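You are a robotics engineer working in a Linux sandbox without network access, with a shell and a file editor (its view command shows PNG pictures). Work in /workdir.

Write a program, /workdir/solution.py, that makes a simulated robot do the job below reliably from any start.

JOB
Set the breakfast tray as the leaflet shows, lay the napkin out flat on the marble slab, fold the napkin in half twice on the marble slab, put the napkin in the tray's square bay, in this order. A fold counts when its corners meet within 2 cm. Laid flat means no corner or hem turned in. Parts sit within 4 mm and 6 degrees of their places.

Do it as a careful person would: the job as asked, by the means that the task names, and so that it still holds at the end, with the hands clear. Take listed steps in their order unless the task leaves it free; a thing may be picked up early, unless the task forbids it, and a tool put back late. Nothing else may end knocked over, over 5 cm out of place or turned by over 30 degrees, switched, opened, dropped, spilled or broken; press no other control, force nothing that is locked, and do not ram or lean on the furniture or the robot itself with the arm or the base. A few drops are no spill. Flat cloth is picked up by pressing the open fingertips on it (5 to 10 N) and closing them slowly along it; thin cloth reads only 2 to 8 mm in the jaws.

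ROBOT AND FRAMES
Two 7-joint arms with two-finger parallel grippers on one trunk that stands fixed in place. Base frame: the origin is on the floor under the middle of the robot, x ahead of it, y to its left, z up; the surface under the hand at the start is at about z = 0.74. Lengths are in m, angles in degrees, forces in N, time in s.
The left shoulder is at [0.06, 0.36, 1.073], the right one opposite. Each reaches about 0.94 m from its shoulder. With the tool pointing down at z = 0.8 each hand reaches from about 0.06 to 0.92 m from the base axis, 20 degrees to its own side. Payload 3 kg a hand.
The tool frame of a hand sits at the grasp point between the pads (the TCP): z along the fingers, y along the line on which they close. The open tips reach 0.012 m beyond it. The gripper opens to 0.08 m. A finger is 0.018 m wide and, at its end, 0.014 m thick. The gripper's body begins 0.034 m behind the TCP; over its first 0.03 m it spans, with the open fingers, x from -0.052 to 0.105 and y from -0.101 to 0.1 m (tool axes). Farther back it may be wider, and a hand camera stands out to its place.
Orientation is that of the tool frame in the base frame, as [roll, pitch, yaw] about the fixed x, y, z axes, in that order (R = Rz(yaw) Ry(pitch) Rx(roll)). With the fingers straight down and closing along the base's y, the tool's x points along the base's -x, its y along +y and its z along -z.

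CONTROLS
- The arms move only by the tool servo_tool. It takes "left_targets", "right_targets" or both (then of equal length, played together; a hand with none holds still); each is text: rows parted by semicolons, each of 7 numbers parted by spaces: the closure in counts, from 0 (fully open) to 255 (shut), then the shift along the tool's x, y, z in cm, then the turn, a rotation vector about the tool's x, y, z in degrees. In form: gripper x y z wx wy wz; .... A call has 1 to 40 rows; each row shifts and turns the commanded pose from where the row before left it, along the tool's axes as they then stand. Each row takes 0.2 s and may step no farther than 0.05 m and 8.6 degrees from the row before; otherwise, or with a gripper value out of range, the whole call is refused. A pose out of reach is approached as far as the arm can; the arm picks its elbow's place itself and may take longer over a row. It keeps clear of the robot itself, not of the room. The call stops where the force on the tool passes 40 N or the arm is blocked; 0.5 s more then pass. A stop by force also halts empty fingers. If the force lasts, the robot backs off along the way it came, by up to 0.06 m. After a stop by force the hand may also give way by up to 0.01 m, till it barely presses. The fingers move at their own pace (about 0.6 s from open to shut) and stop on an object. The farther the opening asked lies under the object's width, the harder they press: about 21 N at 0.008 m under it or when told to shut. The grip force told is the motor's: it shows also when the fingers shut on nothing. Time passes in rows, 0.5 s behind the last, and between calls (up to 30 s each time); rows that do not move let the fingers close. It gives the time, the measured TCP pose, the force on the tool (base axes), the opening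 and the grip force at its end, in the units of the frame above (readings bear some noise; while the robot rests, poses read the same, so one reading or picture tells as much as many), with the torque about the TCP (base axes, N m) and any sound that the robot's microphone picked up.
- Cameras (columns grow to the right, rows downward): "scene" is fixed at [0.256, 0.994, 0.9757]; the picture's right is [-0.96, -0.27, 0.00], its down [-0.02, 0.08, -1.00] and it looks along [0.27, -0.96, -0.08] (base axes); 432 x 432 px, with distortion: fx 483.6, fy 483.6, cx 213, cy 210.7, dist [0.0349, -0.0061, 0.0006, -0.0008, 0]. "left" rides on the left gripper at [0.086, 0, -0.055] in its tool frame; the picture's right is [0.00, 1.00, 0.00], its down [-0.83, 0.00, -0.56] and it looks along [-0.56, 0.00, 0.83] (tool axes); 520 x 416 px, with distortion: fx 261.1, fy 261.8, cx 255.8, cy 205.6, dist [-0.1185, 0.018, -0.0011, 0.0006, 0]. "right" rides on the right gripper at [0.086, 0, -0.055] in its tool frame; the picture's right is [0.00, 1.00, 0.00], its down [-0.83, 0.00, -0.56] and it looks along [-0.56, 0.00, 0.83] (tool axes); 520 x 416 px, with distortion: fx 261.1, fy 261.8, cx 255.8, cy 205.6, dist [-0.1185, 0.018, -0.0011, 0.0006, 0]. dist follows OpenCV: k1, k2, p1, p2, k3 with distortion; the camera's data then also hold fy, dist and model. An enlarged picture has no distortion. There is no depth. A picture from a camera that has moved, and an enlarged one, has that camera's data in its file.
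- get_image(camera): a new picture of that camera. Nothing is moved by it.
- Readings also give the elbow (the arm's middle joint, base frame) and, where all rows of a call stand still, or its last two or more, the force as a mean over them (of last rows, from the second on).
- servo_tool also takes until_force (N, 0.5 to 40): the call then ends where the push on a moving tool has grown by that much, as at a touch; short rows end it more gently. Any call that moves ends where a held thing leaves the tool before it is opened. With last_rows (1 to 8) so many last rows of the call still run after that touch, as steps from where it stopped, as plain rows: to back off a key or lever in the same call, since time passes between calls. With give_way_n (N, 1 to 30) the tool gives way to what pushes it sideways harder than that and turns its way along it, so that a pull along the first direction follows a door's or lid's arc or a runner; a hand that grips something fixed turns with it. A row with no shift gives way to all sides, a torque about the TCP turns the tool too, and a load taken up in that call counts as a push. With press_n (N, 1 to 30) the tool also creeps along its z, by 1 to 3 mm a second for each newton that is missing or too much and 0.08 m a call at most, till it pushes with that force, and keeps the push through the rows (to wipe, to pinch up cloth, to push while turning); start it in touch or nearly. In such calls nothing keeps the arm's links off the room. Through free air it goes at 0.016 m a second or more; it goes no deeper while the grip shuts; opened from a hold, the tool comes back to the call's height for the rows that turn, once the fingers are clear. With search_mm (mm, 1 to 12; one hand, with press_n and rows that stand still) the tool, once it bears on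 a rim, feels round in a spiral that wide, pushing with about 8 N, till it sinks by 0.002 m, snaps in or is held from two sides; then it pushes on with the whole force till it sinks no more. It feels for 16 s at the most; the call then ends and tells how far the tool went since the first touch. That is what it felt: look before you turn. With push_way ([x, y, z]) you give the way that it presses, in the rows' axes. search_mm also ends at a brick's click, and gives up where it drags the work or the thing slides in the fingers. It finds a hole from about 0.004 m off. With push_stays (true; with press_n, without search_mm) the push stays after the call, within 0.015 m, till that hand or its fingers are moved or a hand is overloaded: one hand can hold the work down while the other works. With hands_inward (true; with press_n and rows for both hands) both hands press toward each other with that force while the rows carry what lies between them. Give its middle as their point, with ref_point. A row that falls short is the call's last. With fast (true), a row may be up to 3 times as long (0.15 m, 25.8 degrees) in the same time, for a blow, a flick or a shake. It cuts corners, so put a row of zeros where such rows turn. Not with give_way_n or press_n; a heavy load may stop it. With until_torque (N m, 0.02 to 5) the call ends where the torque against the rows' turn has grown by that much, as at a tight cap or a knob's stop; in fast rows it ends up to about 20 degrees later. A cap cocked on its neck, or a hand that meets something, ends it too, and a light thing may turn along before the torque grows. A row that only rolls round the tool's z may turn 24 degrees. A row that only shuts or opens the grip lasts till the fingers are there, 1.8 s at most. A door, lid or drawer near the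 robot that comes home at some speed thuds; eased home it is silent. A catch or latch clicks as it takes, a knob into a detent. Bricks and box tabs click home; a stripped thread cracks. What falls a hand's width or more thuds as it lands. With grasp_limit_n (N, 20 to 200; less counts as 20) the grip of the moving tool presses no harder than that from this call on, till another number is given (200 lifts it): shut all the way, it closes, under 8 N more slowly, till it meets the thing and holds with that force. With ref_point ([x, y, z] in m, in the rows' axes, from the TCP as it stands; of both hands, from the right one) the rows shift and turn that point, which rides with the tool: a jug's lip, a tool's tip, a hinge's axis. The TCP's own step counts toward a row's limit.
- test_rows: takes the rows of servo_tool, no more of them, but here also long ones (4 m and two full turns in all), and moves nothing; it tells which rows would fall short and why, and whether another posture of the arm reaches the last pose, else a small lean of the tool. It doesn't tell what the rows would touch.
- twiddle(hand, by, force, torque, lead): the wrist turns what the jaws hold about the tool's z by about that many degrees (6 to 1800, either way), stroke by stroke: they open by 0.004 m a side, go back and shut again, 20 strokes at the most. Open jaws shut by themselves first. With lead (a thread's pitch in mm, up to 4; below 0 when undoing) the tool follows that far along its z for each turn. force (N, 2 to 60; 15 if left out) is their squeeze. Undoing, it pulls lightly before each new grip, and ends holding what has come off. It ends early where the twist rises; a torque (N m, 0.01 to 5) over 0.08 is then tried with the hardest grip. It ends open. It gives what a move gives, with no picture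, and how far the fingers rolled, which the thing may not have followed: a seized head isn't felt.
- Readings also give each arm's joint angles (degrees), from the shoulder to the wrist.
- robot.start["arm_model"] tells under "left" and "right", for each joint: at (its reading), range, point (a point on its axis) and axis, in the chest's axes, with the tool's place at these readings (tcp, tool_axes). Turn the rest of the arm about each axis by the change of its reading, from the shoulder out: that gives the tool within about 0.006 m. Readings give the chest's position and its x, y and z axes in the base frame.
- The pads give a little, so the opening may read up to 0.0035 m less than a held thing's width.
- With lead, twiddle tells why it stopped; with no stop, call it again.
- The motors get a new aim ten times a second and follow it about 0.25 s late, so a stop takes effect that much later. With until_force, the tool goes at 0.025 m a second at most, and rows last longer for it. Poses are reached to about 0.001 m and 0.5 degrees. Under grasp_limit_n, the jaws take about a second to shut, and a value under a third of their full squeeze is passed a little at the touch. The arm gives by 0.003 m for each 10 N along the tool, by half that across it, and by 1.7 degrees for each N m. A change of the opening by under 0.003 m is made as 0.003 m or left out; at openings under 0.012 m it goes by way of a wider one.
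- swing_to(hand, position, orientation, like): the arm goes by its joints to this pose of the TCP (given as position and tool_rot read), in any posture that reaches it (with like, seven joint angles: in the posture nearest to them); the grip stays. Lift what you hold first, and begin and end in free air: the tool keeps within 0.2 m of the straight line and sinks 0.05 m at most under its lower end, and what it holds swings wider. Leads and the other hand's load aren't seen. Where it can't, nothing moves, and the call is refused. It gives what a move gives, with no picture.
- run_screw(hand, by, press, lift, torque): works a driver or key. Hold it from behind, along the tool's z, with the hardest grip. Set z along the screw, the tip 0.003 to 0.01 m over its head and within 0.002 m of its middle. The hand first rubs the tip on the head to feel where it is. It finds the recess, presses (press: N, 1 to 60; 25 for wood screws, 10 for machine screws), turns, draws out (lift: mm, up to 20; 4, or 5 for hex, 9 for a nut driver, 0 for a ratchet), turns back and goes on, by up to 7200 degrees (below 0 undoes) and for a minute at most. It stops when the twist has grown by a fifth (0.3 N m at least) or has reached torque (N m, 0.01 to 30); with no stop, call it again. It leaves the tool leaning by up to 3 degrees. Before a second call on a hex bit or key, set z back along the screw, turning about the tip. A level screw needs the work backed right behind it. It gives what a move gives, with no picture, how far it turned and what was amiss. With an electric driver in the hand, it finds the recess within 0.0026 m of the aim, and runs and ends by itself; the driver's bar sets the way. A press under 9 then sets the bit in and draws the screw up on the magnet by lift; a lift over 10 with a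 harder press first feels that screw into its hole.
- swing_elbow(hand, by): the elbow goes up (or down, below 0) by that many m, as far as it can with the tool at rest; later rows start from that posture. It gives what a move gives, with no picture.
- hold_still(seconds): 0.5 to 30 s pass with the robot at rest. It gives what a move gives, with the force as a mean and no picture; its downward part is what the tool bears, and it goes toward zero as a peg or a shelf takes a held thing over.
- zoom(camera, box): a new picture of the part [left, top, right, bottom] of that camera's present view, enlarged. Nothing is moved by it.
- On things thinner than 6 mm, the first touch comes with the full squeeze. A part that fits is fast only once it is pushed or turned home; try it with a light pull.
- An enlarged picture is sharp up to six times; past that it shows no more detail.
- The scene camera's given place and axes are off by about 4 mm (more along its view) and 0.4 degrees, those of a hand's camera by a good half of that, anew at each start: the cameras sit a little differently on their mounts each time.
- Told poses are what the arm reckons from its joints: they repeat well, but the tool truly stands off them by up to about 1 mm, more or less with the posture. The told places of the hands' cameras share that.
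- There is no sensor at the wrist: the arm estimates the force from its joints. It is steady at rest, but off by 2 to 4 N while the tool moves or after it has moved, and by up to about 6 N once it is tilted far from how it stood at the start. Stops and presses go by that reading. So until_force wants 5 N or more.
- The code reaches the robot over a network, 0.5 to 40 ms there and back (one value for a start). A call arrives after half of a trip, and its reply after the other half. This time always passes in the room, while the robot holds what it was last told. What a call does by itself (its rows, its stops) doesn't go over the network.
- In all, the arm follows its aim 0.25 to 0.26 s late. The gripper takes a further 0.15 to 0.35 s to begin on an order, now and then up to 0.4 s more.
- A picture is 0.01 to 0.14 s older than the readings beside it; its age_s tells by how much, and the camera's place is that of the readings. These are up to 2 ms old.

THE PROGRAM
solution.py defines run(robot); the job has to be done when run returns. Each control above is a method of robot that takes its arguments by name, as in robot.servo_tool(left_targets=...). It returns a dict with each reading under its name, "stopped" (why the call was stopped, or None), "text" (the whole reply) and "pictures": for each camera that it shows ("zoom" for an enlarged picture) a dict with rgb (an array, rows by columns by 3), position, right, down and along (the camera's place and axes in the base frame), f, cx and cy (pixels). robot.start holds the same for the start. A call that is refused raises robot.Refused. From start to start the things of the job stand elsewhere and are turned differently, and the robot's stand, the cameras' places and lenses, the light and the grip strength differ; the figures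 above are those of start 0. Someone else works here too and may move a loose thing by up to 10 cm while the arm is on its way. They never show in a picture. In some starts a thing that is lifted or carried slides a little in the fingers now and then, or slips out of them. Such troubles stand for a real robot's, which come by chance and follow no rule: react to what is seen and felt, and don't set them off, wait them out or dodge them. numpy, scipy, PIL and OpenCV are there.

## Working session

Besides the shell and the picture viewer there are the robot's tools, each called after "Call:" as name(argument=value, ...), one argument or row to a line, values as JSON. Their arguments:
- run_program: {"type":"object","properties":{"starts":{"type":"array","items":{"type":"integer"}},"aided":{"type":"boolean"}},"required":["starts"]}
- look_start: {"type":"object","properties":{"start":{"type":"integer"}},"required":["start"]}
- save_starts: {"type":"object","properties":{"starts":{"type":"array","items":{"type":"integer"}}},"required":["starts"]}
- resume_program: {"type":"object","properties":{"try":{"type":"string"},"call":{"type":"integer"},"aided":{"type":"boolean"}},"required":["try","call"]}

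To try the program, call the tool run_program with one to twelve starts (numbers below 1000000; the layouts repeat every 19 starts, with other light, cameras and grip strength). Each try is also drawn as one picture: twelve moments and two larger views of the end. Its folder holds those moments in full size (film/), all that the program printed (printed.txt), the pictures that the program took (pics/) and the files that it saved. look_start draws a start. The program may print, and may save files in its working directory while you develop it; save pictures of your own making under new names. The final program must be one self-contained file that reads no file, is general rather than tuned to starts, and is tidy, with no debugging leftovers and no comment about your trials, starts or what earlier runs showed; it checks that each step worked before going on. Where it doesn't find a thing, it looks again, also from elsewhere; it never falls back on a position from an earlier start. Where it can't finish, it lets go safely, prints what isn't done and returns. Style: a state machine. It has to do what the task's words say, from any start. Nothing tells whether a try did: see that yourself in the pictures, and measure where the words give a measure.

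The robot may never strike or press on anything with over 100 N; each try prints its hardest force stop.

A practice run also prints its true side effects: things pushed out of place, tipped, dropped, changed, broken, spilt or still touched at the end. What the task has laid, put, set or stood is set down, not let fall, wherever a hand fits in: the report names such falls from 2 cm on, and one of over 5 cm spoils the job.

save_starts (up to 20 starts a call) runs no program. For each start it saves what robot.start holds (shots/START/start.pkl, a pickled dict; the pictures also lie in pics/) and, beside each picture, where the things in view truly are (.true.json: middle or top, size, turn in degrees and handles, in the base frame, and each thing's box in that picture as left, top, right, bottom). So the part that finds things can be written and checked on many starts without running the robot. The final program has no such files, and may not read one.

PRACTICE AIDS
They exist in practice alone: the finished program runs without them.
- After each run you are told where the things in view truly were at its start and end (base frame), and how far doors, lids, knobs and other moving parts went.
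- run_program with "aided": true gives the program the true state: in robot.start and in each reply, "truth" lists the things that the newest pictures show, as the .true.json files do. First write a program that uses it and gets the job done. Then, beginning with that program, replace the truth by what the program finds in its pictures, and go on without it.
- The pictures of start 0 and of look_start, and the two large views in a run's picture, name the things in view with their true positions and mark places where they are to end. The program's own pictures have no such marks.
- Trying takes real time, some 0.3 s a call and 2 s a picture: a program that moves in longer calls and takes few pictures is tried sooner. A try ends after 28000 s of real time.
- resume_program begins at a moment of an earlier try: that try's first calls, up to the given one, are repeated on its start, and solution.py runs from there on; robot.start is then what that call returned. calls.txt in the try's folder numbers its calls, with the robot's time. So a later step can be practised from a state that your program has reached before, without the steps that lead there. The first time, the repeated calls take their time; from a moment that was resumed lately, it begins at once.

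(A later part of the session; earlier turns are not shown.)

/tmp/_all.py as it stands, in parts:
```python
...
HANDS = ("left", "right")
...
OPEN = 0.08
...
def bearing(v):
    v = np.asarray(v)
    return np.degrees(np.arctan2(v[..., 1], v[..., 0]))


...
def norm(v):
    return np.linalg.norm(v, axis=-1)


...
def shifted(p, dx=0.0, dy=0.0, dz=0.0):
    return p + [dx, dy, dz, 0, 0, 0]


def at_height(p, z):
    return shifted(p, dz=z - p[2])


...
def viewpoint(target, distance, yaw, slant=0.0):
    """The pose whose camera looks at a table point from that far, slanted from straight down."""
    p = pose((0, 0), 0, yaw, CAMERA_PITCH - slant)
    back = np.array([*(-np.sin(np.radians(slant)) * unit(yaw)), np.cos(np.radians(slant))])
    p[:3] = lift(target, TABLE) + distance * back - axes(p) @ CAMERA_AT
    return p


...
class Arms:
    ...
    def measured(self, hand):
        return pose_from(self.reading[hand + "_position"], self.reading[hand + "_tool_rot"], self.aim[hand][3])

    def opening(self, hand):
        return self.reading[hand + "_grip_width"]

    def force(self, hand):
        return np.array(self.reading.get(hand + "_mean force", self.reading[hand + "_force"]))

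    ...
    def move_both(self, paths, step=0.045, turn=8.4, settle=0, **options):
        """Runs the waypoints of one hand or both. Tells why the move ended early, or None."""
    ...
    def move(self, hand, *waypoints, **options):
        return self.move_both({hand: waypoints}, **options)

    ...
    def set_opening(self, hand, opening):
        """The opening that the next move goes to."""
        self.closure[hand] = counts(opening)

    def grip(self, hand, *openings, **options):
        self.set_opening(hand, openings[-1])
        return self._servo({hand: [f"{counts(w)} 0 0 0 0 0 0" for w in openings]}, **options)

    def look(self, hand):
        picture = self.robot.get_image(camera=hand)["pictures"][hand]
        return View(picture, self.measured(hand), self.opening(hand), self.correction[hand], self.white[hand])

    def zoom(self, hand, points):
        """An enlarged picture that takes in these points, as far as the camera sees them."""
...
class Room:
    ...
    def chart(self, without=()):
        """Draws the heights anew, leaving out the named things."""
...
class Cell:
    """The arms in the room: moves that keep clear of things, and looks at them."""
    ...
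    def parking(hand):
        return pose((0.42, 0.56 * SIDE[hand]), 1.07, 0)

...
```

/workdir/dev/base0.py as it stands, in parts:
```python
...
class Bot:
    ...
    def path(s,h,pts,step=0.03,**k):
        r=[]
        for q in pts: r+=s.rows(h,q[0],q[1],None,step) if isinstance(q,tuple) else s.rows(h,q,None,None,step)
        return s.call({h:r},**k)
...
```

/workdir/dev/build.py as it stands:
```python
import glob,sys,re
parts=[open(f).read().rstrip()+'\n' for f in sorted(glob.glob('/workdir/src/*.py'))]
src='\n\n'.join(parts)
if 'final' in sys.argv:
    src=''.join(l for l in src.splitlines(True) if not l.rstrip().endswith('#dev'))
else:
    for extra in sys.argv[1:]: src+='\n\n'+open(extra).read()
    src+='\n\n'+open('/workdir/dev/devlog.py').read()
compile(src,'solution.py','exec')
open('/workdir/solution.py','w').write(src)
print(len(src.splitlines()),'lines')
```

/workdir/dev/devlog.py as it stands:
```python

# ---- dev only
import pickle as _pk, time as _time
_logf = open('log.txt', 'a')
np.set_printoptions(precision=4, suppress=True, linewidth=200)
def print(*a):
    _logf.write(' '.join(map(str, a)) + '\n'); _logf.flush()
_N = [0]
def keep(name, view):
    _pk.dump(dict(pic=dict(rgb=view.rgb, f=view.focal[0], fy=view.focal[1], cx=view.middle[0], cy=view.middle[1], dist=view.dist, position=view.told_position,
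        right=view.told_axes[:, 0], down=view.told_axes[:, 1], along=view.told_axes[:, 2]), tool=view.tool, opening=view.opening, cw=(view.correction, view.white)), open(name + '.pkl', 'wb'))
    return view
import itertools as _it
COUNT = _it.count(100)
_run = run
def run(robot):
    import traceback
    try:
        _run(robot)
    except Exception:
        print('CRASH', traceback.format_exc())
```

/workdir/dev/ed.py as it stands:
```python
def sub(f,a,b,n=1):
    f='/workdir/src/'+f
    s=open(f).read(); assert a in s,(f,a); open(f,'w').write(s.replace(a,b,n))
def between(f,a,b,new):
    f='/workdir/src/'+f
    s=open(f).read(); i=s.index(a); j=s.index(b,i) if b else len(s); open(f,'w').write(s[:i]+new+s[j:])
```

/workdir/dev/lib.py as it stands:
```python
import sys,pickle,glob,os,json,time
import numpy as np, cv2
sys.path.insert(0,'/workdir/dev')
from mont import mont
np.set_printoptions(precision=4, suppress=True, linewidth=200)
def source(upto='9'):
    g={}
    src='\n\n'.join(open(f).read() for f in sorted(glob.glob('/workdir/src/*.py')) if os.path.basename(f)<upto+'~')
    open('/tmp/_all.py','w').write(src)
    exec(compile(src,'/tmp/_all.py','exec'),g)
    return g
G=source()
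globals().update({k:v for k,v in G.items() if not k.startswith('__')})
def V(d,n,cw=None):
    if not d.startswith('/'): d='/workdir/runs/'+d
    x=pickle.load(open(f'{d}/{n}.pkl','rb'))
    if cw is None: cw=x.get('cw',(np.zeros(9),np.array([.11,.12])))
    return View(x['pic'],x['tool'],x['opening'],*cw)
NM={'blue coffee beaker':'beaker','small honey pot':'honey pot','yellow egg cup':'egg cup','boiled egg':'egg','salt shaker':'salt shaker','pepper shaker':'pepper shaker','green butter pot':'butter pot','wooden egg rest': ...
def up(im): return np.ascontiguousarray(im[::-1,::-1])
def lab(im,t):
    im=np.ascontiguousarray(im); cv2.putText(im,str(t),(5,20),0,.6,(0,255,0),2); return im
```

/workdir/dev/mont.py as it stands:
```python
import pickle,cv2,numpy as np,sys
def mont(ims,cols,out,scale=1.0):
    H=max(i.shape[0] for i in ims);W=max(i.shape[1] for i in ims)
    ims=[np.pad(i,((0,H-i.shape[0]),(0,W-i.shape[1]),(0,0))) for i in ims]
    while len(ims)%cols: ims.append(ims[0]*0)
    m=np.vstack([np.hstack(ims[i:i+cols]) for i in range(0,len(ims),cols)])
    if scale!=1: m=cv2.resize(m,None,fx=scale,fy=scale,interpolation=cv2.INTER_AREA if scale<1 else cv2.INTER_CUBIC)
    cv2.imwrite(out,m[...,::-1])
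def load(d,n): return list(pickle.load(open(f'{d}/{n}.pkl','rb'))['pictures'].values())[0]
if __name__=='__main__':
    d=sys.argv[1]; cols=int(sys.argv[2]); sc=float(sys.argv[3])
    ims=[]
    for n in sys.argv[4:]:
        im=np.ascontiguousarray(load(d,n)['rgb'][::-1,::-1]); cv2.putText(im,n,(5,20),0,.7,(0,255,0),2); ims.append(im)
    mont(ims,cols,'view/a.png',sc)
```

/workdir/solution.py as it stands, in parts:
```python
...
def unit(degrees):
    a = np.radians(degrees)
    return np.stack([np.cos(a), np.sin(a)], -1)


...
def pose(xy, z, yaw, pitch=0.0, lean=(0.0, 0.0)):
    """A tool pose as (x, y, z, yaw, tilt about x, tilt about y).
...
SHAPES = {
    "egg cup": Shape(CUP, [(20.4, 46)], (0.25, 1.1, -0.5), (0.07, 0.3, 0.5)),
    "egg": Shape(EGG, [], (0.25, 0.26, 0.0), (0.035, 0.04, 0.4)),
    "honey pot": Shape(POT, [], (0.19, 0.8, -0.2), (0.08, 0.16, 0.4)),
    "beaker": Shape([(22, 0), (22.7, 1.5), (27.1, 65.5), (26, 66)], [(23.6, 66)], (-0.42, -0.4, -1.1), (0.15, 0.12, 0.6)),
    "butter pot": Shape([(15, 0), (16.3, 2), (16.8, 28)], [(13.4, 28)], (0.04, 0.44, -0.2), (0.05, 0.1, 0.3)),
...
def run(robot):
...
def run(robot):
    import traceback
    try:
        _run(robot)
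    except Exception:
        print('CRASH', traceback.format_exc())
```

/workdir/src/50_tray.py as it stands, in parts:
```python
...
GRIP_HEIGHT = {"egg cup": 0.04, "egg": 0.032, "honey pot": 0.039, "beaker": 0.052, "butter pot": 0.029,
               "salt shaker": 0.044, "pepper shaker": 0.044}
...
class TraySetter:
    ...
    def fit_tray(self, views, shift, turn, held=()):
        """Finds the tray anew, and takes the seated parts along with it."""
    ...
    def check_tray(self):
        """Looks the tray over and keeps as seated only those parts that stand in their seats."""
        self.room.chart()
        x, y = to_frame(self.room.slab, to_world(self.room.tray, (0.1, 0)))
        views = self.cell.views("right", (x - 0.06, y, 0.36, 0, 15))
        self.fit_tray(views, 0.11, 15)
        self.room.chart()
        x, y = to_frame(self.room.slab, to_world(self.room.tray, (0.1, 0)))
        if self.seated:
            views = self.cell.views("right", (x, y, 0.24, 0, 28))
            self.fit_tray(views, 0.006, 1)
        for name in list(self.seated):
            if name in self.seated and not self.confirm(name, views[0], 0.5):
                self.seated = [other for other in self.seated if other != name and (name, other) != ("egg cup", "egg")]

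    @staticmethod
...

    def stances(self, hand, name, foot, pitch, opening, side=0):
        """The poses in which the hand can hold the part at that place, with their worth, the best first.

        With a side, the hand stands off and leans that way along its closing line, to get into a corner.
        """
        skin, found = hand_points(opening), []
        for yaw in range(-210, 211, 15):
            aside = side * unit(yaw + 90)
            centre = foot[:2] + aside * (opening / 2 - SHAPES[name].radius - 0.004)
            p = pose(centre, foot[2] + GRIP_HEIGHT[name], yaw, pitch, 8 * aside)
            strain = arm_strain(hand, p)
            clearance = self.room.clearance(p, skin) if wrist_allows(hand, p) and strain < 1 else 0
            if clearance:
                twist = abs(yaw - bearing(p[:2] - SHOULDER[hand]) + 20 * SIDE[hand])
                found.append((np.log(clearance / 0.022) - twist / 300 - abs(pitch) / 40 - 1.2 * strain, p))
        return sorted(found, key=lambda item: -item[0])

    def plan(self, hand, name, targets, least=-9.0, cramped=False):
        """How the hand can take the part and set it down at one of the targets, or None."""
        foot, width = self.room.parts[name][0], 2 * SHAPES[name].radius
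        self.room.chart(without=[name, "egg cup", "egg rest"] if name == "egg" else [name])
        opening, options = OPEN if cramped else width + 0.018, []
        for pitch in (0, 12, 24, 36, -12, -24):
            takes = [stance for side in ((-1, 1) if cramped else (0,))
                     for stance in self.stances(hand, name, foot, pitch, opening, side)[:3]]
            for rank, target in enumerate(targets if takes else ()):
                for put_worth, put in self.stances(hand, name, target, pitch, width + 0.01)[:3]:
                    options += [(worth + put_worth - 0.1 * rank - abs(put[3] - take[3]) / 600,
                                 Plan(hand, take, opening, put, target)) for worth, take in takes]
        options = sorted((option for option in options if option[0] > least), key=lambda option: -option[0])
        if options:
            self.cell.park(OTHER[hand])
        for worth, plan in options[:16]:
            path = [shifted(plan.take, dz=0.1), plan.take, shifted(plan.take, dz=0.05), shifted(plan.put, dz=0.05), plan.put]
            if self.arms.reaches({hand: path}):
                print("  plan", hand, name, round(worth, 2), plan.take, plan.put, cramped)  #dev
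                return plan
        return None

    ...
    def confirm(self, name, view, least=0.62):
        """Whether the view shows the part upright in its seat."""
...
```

```bash
cd /workdir && python3 - <<'EOF'
import sys; sys.path.insert(0,'/workdir/dev')
from ed import *
f='50_tray.py'
sub(f,'''            aside = side * unit(yaw + 90)
            centre = foot[:2] + aside * (opening / 2 - SHAPES[name].radius - 0.004)
            p = pose(centre, foot[2] + GRIP_HEIGHT[name], yaw, pitch, 8 * aside)''','''            aside = np.sign(lean) * unit(yaw + 90)
            centre = foot[:2] + aside * (opening / 2 - SHAPES[name].radius - 0.004)
            p = pose(centre, foot[2] + GRIP_HEIGHT[name], yaw, pitch, abs(lean) * aside)''')
sub(f,'opening, side=0):','opening, lean=0):')
sub(f,'With a side, the hand stands off and leans that way along its closing line, to get into a corner.','With a lean along its closing line, the hand also stands off that way, to get into a corner.')
sub(f,'- abs(pitch) / 40 - 1.2 * strain, p))','- (abs(pitch) + 2 * abs(lean)) / 40 - 1.2 * strain, p))')
sub(f,'''for side in ((-1, 1) if cramped else (0,))
                     for stance in self.stances(hand, name, foot, pitch, opening, side)[:3]]''','''for lean in ((-15, -7, 7, 15) if cramped else (0,))
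                     for stance in self.stances(hand, name, foot, pitch, opening, lean)[:3]]''')
sub(f,'''        if self.seated:
            views = self.cell.views("right", (x, y, 0.24, 0, 28))
            self.fit_tray(views, 0.006, 1)
        for name in list(self.seated):
            if name in self.seated and not self.confirm(name, views[0], 0.5):
                self.seated = [other for other in self.seated if other != name and (name, other) != ("egg cup", "egg")]
''','''        doubtful = list(self.seated)
        for way in ((0.24, 0, 28), (0.24, 70, 20), (0.24, -50, 25)):
            for view in self.cell.views("right", (x, y, *way)) if doubtful else ():
                self.fit_tray([view], 0.006, 1)
                doubtful = [name for name in doubtful if not self.confirm(name, view, 0.52)]
        if "egg" in self.seated and "egg" not in doubtful:
            doubtful = [name for name in doubtful if name != "egg cup"]
        self.seated = [name for name in self.seated if name not in doubtful]
''')
EOF
ls runs/009_start1 | tr '\n' ' '; sed -n '/^def run/,$p' runs/009_start1/solution.py; cat runs/009_start1/log.txt | cut -c1-200 | head -60
```

```text
a0.pkl a1.pkl a2.pkl a3.pkl calls.txt film film.png log.txt pics printed.txt solution.py def run(robot):
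    b=Bot(robot)
    T={t['name']:t for t in robot.start['truth']}
    tr=T['breakfast tray']['centre']; S=np.array([tr[0]+0.007,tr[1]+0.346])
    b.go('left',[0.45,0.40,1.05],down())
    pic=b.top('right','a0',S)['pictures']['zoom']
    c=b.nap['own_corners'][3]; a=bisector(pic,c)
    b.go('right',[c[0],c[1],0.9],down(0))
    ok,yaw=scoop(b,'right',c,a)
    b.go('right',[S[0]-0.05,S[1]+0.14,1.19],down(0),step=0.04)
    b.path('right',[[S[0]-0.05,S[1]+0.04,1.02],[S[0]-0.05,S[1]-0.16,0.82],[S[0]-0.05,S[1]-0.20,0.79]])
    b.go('left',[S[0]-0.02,S[1]+0.06,1.0],down(0,25),0)
    pic=b.zo('left','a1',[S[0]-0.05,S[1],0.74],180)['pictures']['zoom']
    ex=[(exposure(pic,b.nap['own_corners'][i]),i) for i in (0,2)]; print(ex)
    (f,a),i=min(ex); c=b.nap['own_corners'][i]
    b.go('left',[c[0],c[1],0.92],down(0))
    ok,yaw=scoop(b,'left',c,a,w=0.034,a0=0.008)
    b.go2([S[0]-0.1,S[1]+0.11,1.10],[S[0]-0.1,S[1]-0.11,1.10],down(-45),down(45),n=14)
    b.go2([S[0]-0.1,S[1]+0.16,1.10],[S[0]-0.1,S[1]-0.16,1.10],n=10,until_force=5)
    b.shot('left','a2')
    hw=(b.p['left'][1]-b.p['right'][1])/2-0.004; print('HW',hw)
    def two(x,z,n): b.go2([x,S[1]+hw,z],[x,S[1]-hw,z],n=n)
    two(S[0]-0.24,1.08,5); two(S[0]-0.24,0.99,4); two(S[0]-0.05,0.80,10); two(S[0]+0.10,0.758,8)
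    release2(b,[.7,.7],[.7,-.7])
    b.go2([0.5,0.35,1.0],[0.5,-0.35,1.0],down(),down(),n=9)
    b.top('right','a3',S)
left -> [0.45 0.4  1.05] err [-0.5 -0.3  0. ] F [1.9, 0.2, 1.2] w 0.0799 0.0  t 1.9
right -> [ 0.625 -0.06   1.05 ] err [ 0.  -2.1  0.2] F [2.1, -1.5, 0.1] w 0.0799 0.1  t 4.4
a0 NAP [[0.565, -0.07, 0.74], [0.629, -0.139, 0.75], [0.541, -0.24, 0.741], [0.404, -0.033, 0.742]] 0.35 0.788
right -> [ 0.404 -0.033  0.9  ] err [ 1.1 -0.2  0. ] F [-0.1, -2.4, 0.4] w 0.0799 0.0  t 6.9
right -> [ 0.4135 -0.0403  0.83  ] err [ 0.3 -0.2 -0.3] F [1.4, -1.0, -0.4] w 0.04 0.1  t 9.6
right -> [ 0.4135 -0.0403  0.762 ] err [-0.1 -0.6 -0.4] F [0.4, -1.5, -0.2] w 0.04 0.1  t 11.2
right -> [ 0.4135 -0.0403  0.745 ] err [ 0.1 -0.2  8.7] F [0.1, -0.9, 2.0] w 0.04 0.1 stopped in row 4 (right hand): the force on the tool changed t 12.6
right -> [ 0.4136 -0.0405  0.7537] err [ 0.3  0.5 -0.2] F [-1.5, -2.3, 8.7] w 0.0014 24.4  t 14.3
right -> [ 0.4175 -0.0434  0.775 ] err [-0.9 -0.4 -3.3] F [2.1, -0.8, -1.2] w 0.0014 24.1  t 15.2
SCOOP right 0.0014 24.1
right -> [0.545 0.08  1.19 ] err [ 0.3 -1.6 -3.4] F [1.1, -3.1, 0.2] w 0.0011 24.2  t 18.2
right -> [ 0.545 -0.26   0.79 ] err [-0.5 -0.6 -3.3] F [0.0, 0.2, 2.0] w 0.0011 24.3  t 22.5
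left -> [ 0.575 -0.     1.   ] err [-0.3  0.7  0.6] F [2.0, 1.0, -0.4] w 0.0799 0.0  t 25.0
a1 NAP [[0.601, -0.045, 0.743], [0.542, 0.118, 0.741], [0.57, -0.12, 0.741], [0.544, -0.261, 0.78]] 0.41 0.803
[((np.float64(0.2756614282872489), np.float64(-2.7821425025480524)), 0), ((np.float64(0.8973045554008355), np.float64(-2.7799255160067373)), 2)]
left -> [ 0.601 -0.045  0.92 ] err [ 0.2  0.6 -0.2] F [2.3, -1.3, 0.0] w 0.0799 0.0  t 26.5
left -> [ 0.5935 -0.0478  0.83  ] err [-0.   1.1  0.1] F [3.1, -0.4, 0.1] w 0.0338 0.0  t 28.8
left -> [ 0.5935 -0.0478  0.762 ] err [0.3 0.6 0.5] F [2.7, 0.3, 2.1] w 0.0338 0.1  t 29.8
left -> [ 0.5935 -0.0478  0.745 ] err [0.3 0.1 9.1] F [1.6, 0.0, 2.4] w 0.0338 0.0 stopped in row 5 (left hand): the force on the tool changed  t 31.2
left -> [ 0.5938 -0.0477  0.7541] err [ 0.2 -0.6  0.6] F [1.6, -0.7, 8.3] w 0.0014 23.7  t 33.1
left -> [ 0.5888 -0.0496  0.775 ] err [-1.2  1.2 -3.9] F [2.4, 0.0, 0.9] w 0.0014 23.5  t 34.0
SCOOP left 0.0014 23.5
left -> [0.495 0.05  1.1  ] err [0.6 0.7 0.3] F [1.4, -0.8, -0.8] w 0.0014 24.6  t 37.3
right -> [ 0.495 -0.17   1.1  ] err [-0.3 -0.1 -4.3] F [-0.2, -2.2, -1.0] w 0.0011 24.2  t 37.3
left -> [0.495 0.1   1.1  ] err [ 0.2 -4.2  1. ] F [0.9, -3.9, 0.6] w 0.0014 24.1 stopped in row 10 (right hand): the force on the tool change t 40.1
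right -> [ 0.495 -0.22   1.1  ] err [-0.1  2.7  0.3] F [1.8, 1.0, -0.7] w 0.0011 24.1 stopped in row 10 (right hand): the force on the tool change t 40.1
a2 NAP [[0.495, 0.096, 1.098], [0.502, 0.088, 0.785], [0.49, -0.219, 0.775], [0.495, -0.218, 1.093]] 0.07 1.098
HW 0.15255
left -> [0.355  0.0925 1.08  ] err [ 0.2  0.2 -1.2] F [2.9, 0.2, 0.3] w 0.0014 23.9  t 41.6
right -> [ 0.355  -0.2126  1.08  ] err [ 0.7 -0.3 -0.5] F [1.7, -1.4, 1.0] w 0.0011 24.2  t 41.6
left -> [0.355  0.0925 0.99  ] err [-0.2  0.4 -0.3] F [1.8, -0.6, 0.9] w 0.0014 23.6  t 42.9
right -> [ 0.355  -0.2126  0.99  ] err [-0.1 -1.  -0.3] F [1.1, -1.7, 0.7] w 0.0011 23.8  t 42.9
left -> [0.545  0.0925 0.8   ] err [ 0.   0.9 -0.9] F [0.9, -0.3, 1.4] w 0.0014 24.1  t 45.4
right -> [ 0.545  -0.2126  0.8   ] err [-0.5  0.1 -1.3] F [0.4, -2.4, 0.4] w 0.0011 24.0  t 45.4
left -> [0.695  0.0925 0.758 ] err [ 0.9  1.8 -0.7] F [1.3, -1.5, 1.0] w 0.0014 23.9  t 47.5
right -> [ 0.695  -0.2126  0.758 ] err [-0.9  0.1 -1.4] F [-0.3, -0.9, 1.7] w 0.0011 23.6  t 47.5
left -> [0.695  0.0925 0.758 ] err [ 0.2  1.6 -1. ] F [2.2, -0.7, 2.2] w 0.0155 0.0  t 48.6
right -> [ 0.695  -0.2126  0.758 ] err [-0.8  0.1 -1.7] F [0.2, -1.8, 1.1] w 0.0162 0.2  t 48.6
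left -> [0.7006 0.0981 0.768 ] err [-0.4  1.1 -0.9] F [1.3, -0.9, 0.3] w 0.0155 0.0  t 49.5
right -> [ 0.7006 -0.2182  0.768 ] err [-0.3  0.9 -1.8] F [-0.5, -2.1, -1.4] w 0.0162 0.1  t 49.5
left -> [0.7006 0.0981 0.83  ] err [-0.5  1.7 -1.3] F [0.9, 1.0, -0.2] w 0.0155 0.1  t 50.6
right -> [ 0.7006 -0.2182  0.83  ] err [-0.7  1.3 -2.2] F [1.0, 0.0, -1.8] w 0.0162 0.0  t 50.6
left -> [0.5  0.35 1.  ] err [-0.9  0.5 -0.4] F [2.4, -0.6, 1.3] w 0.0155 0.2  t 53.2
right -> [ 0.5  -0.35  1.  ] err [ 1.   0.  -0.6] F [0.8, -0.4, 0.7] w 0.0162 0.1  t 53.2
right -> [ 0.625 -0.06   1.05 ] err [-0.2  0.7 -1.7] F [-0.4, -2.0, -0.4] w 0.0796 0.1  t 55.3
a3 NAP [[0.711, 0.095, 0.758], [0.402, 0.128, 0.741], [0.374, -0.195, 0.741], [0.699, -0.217, 0.744]] 0.99 0.758
```

```bash
cd /workdir && cat > dev/h_cloth.py <<'EOF'
class H:
    """dev harness: room from truth"""
    def __init__(s, robot):
        if 'left_position' not in robot.start:
            robot.start = robot.hold_still(seconds=0.5)
        s.r = robot; s.cell = Cell(robot); s.a = s.cell.arms; s.room = s.cell.room
        for h in HANDS:
            if s.a.reading[h + '_gripper_force'] > 5: s.a.closure[h] = 255
        T = {t['name']: t for t in robot.get_image(camera='scene')['truth']}
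        if 'marble slab' in T: S = T['marble slab'].get('top') or T['marble slab']['centre']
        elif 'breakfast tray' in T: S = np.add(T['breakfast tray']['centre'][:2], [.007, .346])
        else: S = np.add(T["tray's square bay"].get('top') or T["tray's square bay"]['centre'], [.074, .346, 0])
        s.S = np.array(S[:2]); r = s.room
        r.slab = np.array([*s.S, 0.]); r.tray = r.slab + [-.007, -.346, 0]
        if 'breakfast leaflet' in T:
            a = T['breakfast leaflet']['yaw'] + 90
            r.leaflet = np.array([*(np.array(T['breakfast leaflet']['centre'][:2]) - .094 * unit(a)), a])
        else: r.leaflet = r.slab + [.15, .03, 0]
        r.chart(); s.n = 0
        print('S', s.S, 'leaflet', r.leaflet)
    def nap(s, tag=''):
        x = int(213 - 483.6 * ((np.array([*(s.S - [.05, .1]), .78]) - [.256, .994, .976]) @ [.96, .27, 0]) / 1.1)
        r = s.r.zoom(camera='scene', box=[max(x - 110, 0), 150, min(x + 110, 432), 330])
        cv2.imwrite(f's{s.n:02d}_{tag}.png', r['pictures']['zoom']['rgb'][..., ::-1]); s.n += 1
        for t in r.get('truth', []):
            if t['name'] == 'napkin':
                s.t = t; print('NAP', tag, t['own_corners'], t['lies_open'], t['top_z']); return np.array(t['own_corners'])
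    def shot(s, hand, tag):
        v = s.a.look(hand); keep(f'v{s.n:02d}_{tag}', v); s.n += 1; return v
    def top(s, tag, hand='right', at=None):
        s.a.move(hand, at_height(s.a.aim[hand], max(s.a.aim[hand][2], .9)))
        s.a.set_opening(hand, OPEN)
        s.a.move(hand, viewpoint(s.S + [-.05, 0] if at is None else at, .40, 0, 12), settle=2)
        return s.shot(hand, tag)
    def away(s, hand):
        s.a.move(hand, at_height(s.a.aim[hand], max(s.a.aim[hand][2], .95)), Cell.parking(hand))
    def pinch(s, hand, p, w=0.04, F=7):
        a = s.a; a.set_opening(hand, w)
        a.move(hand, at_height(a.aim[hand], max(a.aim[hand][2], .84)), at_height(p, .84), at_height(p, .775), settle=2)
        a.move(hand, at_height(p, .745), step=.004, until_force=5)
        z = a.measured(hand)[2]
        a.grip(hand, w, w, .014, 0, press_n=F)
        a.aim[hand] = a.measured(hand)
        a.move(hand, at_height(p, z + .008), settle=1)
        print('PINCH', hand, p, 'z %.4f' % z, a.opening(hand), a.reading['stopped'])
        return a.opening(hand) > .001
    def both(s, L, R, **k):
        st = s.a.move_both({'left': L, 'right': R}, **k)
        print('  both', s.a.measured('left'), s.a.measured('right'), s.a.force('left'), s.a.force('right'), s.a.opening('left'), s.a.opening('right'), (st or '')[:80])
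        return st
EOF
cat > dev/x_fold.py <<'EOF'
def run(robot):
    h = H(robot); a = h.a; S = h.S
    h.away('right')
    C = h.nap('flat')
    o = np.argsort(C[:, 0]); near = C[o[:2]]; far = C[o[2:]]
    NL, NR = near[np.argsort(-near[:, 1])][:, :2]; FL, FR = far[np.argsort(-far[:, 1])][:, :2]
    if S[0] > .57:   # near -> far with diagonal scoops
        for hand, c, sgn in (('left', NL, 1), ('right', NR, -1)):
            d = (C[:, :2].mean(0) - c); d /= norm(d)
            yaw = bearing(d) - 90 * sgn
            h.pinch(hand, pose(c + .012 * d, 0, yaw, 0, -3 * d))
        h.nap('held'); h.shot('left', 'held')
        u = (FL + FR - NL - NR); u /= norm(u); v = np.array([-u[1], u[0]]); yaw0 = bearing(u)
        L0, R0 = a.aim['left'].copy(), a.aim['right'].copy()
        d = .09
        h.both([shifted(L0, *(-d * u), .03)], [shifted(R0, *(-d * u), .03)], step=.02, settle=2)
        C2 = h.nap('drag'); far = C2[o[2:]]; FL, FR = far[np.argsort(-far[:, 1])][:, :2]
        paths = {}
        for hand, p0, c, sgn in (('left', a.aim['left'], FL, 1), ('right', a.aim['right'], FR, -1)):
            end = c - sgn * v * .005 - u * .003
            paths[hand] = [pose(p0[:2] + (end - p0[:2]) * t, .762 + z, yaw0 + sgn * (-135 + 90 * t)) for t, z in ((.2, .09), (.5, .15), (.75, .085), (.9, .035), (1, .004))]
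        h.both(paths['left'][:2], paths['right'][:2], step=.025, settle=2); h.nap('mid'); h.shot('left', 'mid')
        h.both(paths['left'][2:4], paths['right'][2:4], step=.02, settle=2); h.nap('late'); h.shot('left', 'late')
        h.both(paths['left'][4:], paths['right'][4:], step=.01, settle=2); h.nap('end'); h.shot('left', 'end')
        out = {'left': (u + v) * .707, 'right': (u - v) * .707}
    else:            # far -> near, closing along y
        u = (FL + FR - NL - NR); u /= norm(u); v = np.array([-u[1], u[0]]); yaw0 = bearing(u)
        for hand, c, sgn in (('left', FL, 1), ('right', FR, -1)):
            h.pinch(hand, pose(c - sgn * v * .012 - u * .004, 0, yaw0, -10, 3 * sgn * v))
        h.nap('held'); h.shot('left', 'held')
        paths = {}
        for hand, p0, c, sgn in (('left', a.aim['left'], NL, 1), ('right', a.aim['right'], NR, -1)):
            end = c - sgn * v * .008 + u * .003
            paths[hand] = [pose(p0[:2] + (end - p0[:2]) * t, .762 + z, yaw0) for t, z in ((.15, .06), (.5, .14), (.75, .08), (.9, .035), (1, .004))]
        h.both(paths['left'][:2], paths['right'][:2], step=.025, settle=2); h.nap('mid'); h.shot('left', 'mid')
        h.both(paths['left'][2:4], paths['right'][2:4], step=.02, settle=2); h.nap('late'); h.shot('left', 'late')
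        h.both(paths['left'][4:], paths['right'][4:], step=.01, settle=2); h.nap('end'); h.shot('left', 'end')
        out = {'left': v, 'right': -v}
    for hd in HANDS: a.set_opening(hd, .02)
    h.both([a.aim['left']], [a.aim['right']], settle=1); h.nap('open'); h.shot('left', 'open')
    h.both(*[[shifted(a.aim[hd], *(.03 * out[hd])), shifted(a.aim[hd], *(.035 * out[hd]), .08)] for hd in HANDS], step=.01)
    h.away('left'); h.top('fold1'); h.nap('fold1')
EOF
cat > dev/see.py <<'EOF'
import sys; sys.path.insert(0,'/workdir/dev')
from lib import *
# usage: see.py cols scale run[:glob] ...
cols=int(sys.argv[1]); sc=float(sys.argv[2]); ims=[]
for a in sys.argv[3:]:
    d,_,g=a.partition(':'); 
    for d in sorted(glob.glob('/workdir/runs/'+d+('*' if d.endswith('_') else ''))):
        fs=[f for gg in (g or '[sv][0-9][0-9]_*').split(',') for f in glob.glob(f'{d}/{gg}')]
        for f in sorted(fs,key=lambda f:os.path.basename(f)[1:]):
            n=os.path.basename(f)[:-4]
            im=cv2.imread(f)[...,::-1] if f.endswith('png') else up(V(d,n).rgb)
            im=cv2.resize(im,(int(520*sc),int(416*sc)),interpolation=cv2.INTER_AREA)
            ims.append(lab(im,d.split('start')[-1]+' '+n))
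mont(ims,cols,'/workdir/view/a.png')
EOF
python3 dev/build.py dev/h_cloth.py dev/x_fold.py; grep NAP runs/009_start2/log.txt | tail -1
```

```text
1378 lines
a3 NAP [[0.669, 0.093, 0.751], [0.349, 0.112, 0.741], [0.331, -0.212, 0.746], [0.643, -0.216, 0.748]] 1.0 0.751
```

Call:
resume_program(
  try="009_start1",
  call=32,
  aided=true,
)

```text
start 1: the program ran to its end; ended at 100 s after 33 calls; force stops 1, the hardest at 40 N; side effects: none; picture: runs/017_start1/film.png
truly, at the start (base frame, m): blue coffee beaker middle [0.672, 0.2, 0.773], turned -5.0 degrees; small honey pot middle [0.672, 0.307, 0.766], turned 75.0 degrees; yellow egg cup middle [0.588, 0.185, 0.763], turned -89.0 degrees; boiled egg middle [0.45, 0.362, 0.767], turned 161.0 degrees; salt shaker middle [0.512, 0.217, 0.769], turned 134.0 degrees; pepper shaker middle [0.744, 0.307, 0.769], turned 138.0 degrees; green butter pot middle [0.451, 0.226, 0.754], turned -135.0 degrees; napkin middle [0.537, -0.094, 0.753], its own corners [[0.565, -0.07, 0.74], [0.629, -0.139, 0.75], [0.541, -0.24, 0.741], [0.404, -0.033, 0.742]], 35% lying open; marble slab top [0.595, -0.06, 0.74], turned 90.0 degrees; tray's square bay top [0.521, -0.406, 0.747], turned -90.0 degrees; breakfast tray middle [0.588, -0.406, 0.756], turned -90.0 degrees; wooden egg rest middle [0.56, 0.32, 0.749], turned -90.0 degrees; cork stopper middle [0.615, -0.603, 0.765], turned -90.0 degrees; level float middle [0.54, -0.605, 0.785], turned -90.0 degrees; breakfast leaflet middle [0.821, -0.058, 0.873], turned -88.0 degrees; clear sight tube middle [0.685, -0.605, 0.774], turned -90.0 degrees
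truly, at the end (base frame, m): blue coffee beaker middle [0.672, 0.2, 0.773], turned -5.0 degrees; small honey pot middle [0.672, 0.307, 0.766], turned 75.0 degrees; yellow egg cup middle [0.605, 0.205, 0.763], turned -83.0 degrees; boiled egg middle [0.45, 0.362, 0.767], turned 161.0 degrees; salt shaker middle [0.512, 0.217, 0.769], turned 134.0 degrees; pepper shaker middle [0.744, 0.307, 0.769], turned 138.0 degrees; green butter pot middle [0.451, 0.226, 0.754], turned -135.0 degrees; napkin middle [0.523, 0.039, 0.746], its own corners [[0.629, 0.169, 0.749], [0.596, 0.164, 0.765], [0.345, 0.003, 0.726], [0.617, -0.147, 0.744]], 62% lying open; marble slab top [0.595, -0.06, 0.74], turned 90.0 degrees; tray's square bay top [0.521, -0.406, 0.747], turned -90.0 degrees; fat ball middle [0.455, 0.53, 0.781], turned -90.0 degrees; fat ball middle [0.455, 0.61, 0.781], turned -90.0 degrees; fat ball middle [0.455, 0.45, 0.781], turned -90.0 degrees; red feeder roof middle [0.625, 0.5, 0.78], turned 0.0 degrees; breakfast leaflet middle [0.841, -0.059, 0.873], turned -90.0 degrees; joinery board middle [0.58, 0.775, 0.759], turned -90.0 degrees
```

Call:
resume_program(
  try="009_start2",
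  call=32,
  aided=true,
)

```text
start 2: the program ran to its end; ended at 101 s after 31 calls; force stops 0; side effects: none; picture: runs/018_start2/film.png
truly, at the start (base frame, m): blue coffee beaker middle [0.672, 0.186, 0.773], turned 3.0 degrees; small honey pot middle [0.627, 0.346, 0.766], turned 31.0 degrees; yellow egg cup middle [0.807, 0.224, 0.763], turned 154.0 degrees; boiled egg middle [0.515, 0.178, 0.767], turned 150.0 degrees; salt shaker middle [0.61, 0.202, 0.769], turned -177.0 degrees; pepper shaker middle [0.435, 0.189, 0.769], turned -88.0 degrees; green butter pot middle [0.377, 0.278, 0.754], turned 22.0 degrees; napkin middle [0.513, -0.109, 0.757], its own corners [[0.552, -0.064, 0.741], [0.596, -0.12, 0.759], [0.563, -0.176, 0.749], [0.392, -0.033, 0.741]], 31% lying open; marble slab top [0.545, -0.06, 0.74], turned 90.0 degrees; tray's square bay top [0.471, -0.406, 0.747], turned -90.0 degrees; wooden egg rest middle [0.51, 0.32, 0.749], turned -90.0 degrees; breakfast tray middle [0.538, -0.406, 0.756], turned -90.0 degrees; fat ball middle [0.405, 0.45, 0.781], turned -90.0 degrees; red feeder roof middle [0.575, 0.5, 0.78], turned 0.0 degrees; fat ball middle [0.405, 0.53, 0.781], turned -90.0 degrees; level float middle [0.49, -0.605, 0.785], turned -90.0 degrees
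truly, at the end (base frame, m): blue coffee beaker middle [0.702, 0.205, 0.773], turned 37.0 degrees; small honey pot middle [0.627, 0.346, 0.766], turned 31.0 degrees; yellow egg cup middle [0.807, 0.224, 0.763], turned 154.0 degrees; boiled egg middle [0.515, 0.178, 0.767], turned 150.0 degrees; salt shaker middle [0.61, 0.202, 0.769], turned -177.0 degrees; pepper shaker middle [0.435, 0.189, 0.769], turned -88.0 degrees; green butter pot middle [0.377, 0.278, 0.754], turned 22.0 degrees; napkin middle [0.396, -0.044, 0.742], its own corners [[0.345, 0.101, 0.771], [0.322, 0.114, 0.741], [0.334, -0.208, 0.744], [0.353, -0.198, 0.761]], 46% lying open; marble slab top [0.545, -0.06, 0.74], turned 90.0 degrees; tray's square bay top [0.471, -0.406, 0.747], turned -90.0 degrees; fat ball middle [0.405, 0.53, 0.781], turned -90.0 degrees; fat ball middle [0.405, 0.61, 0.781], turned -90.0 degrees; red feeder roof middle [0.575, 0.5, 0.78], turned 0.0 degrees; feeder floor middle [0.585, 0.775, 0.776], turned -90.0 degrees; joinery board middle [0.53, 0.775, 0.759], turned -90.0 degrees; wooden egg rest middle [0.51, 0.32, 0.749], turned -90.0 degrees
```

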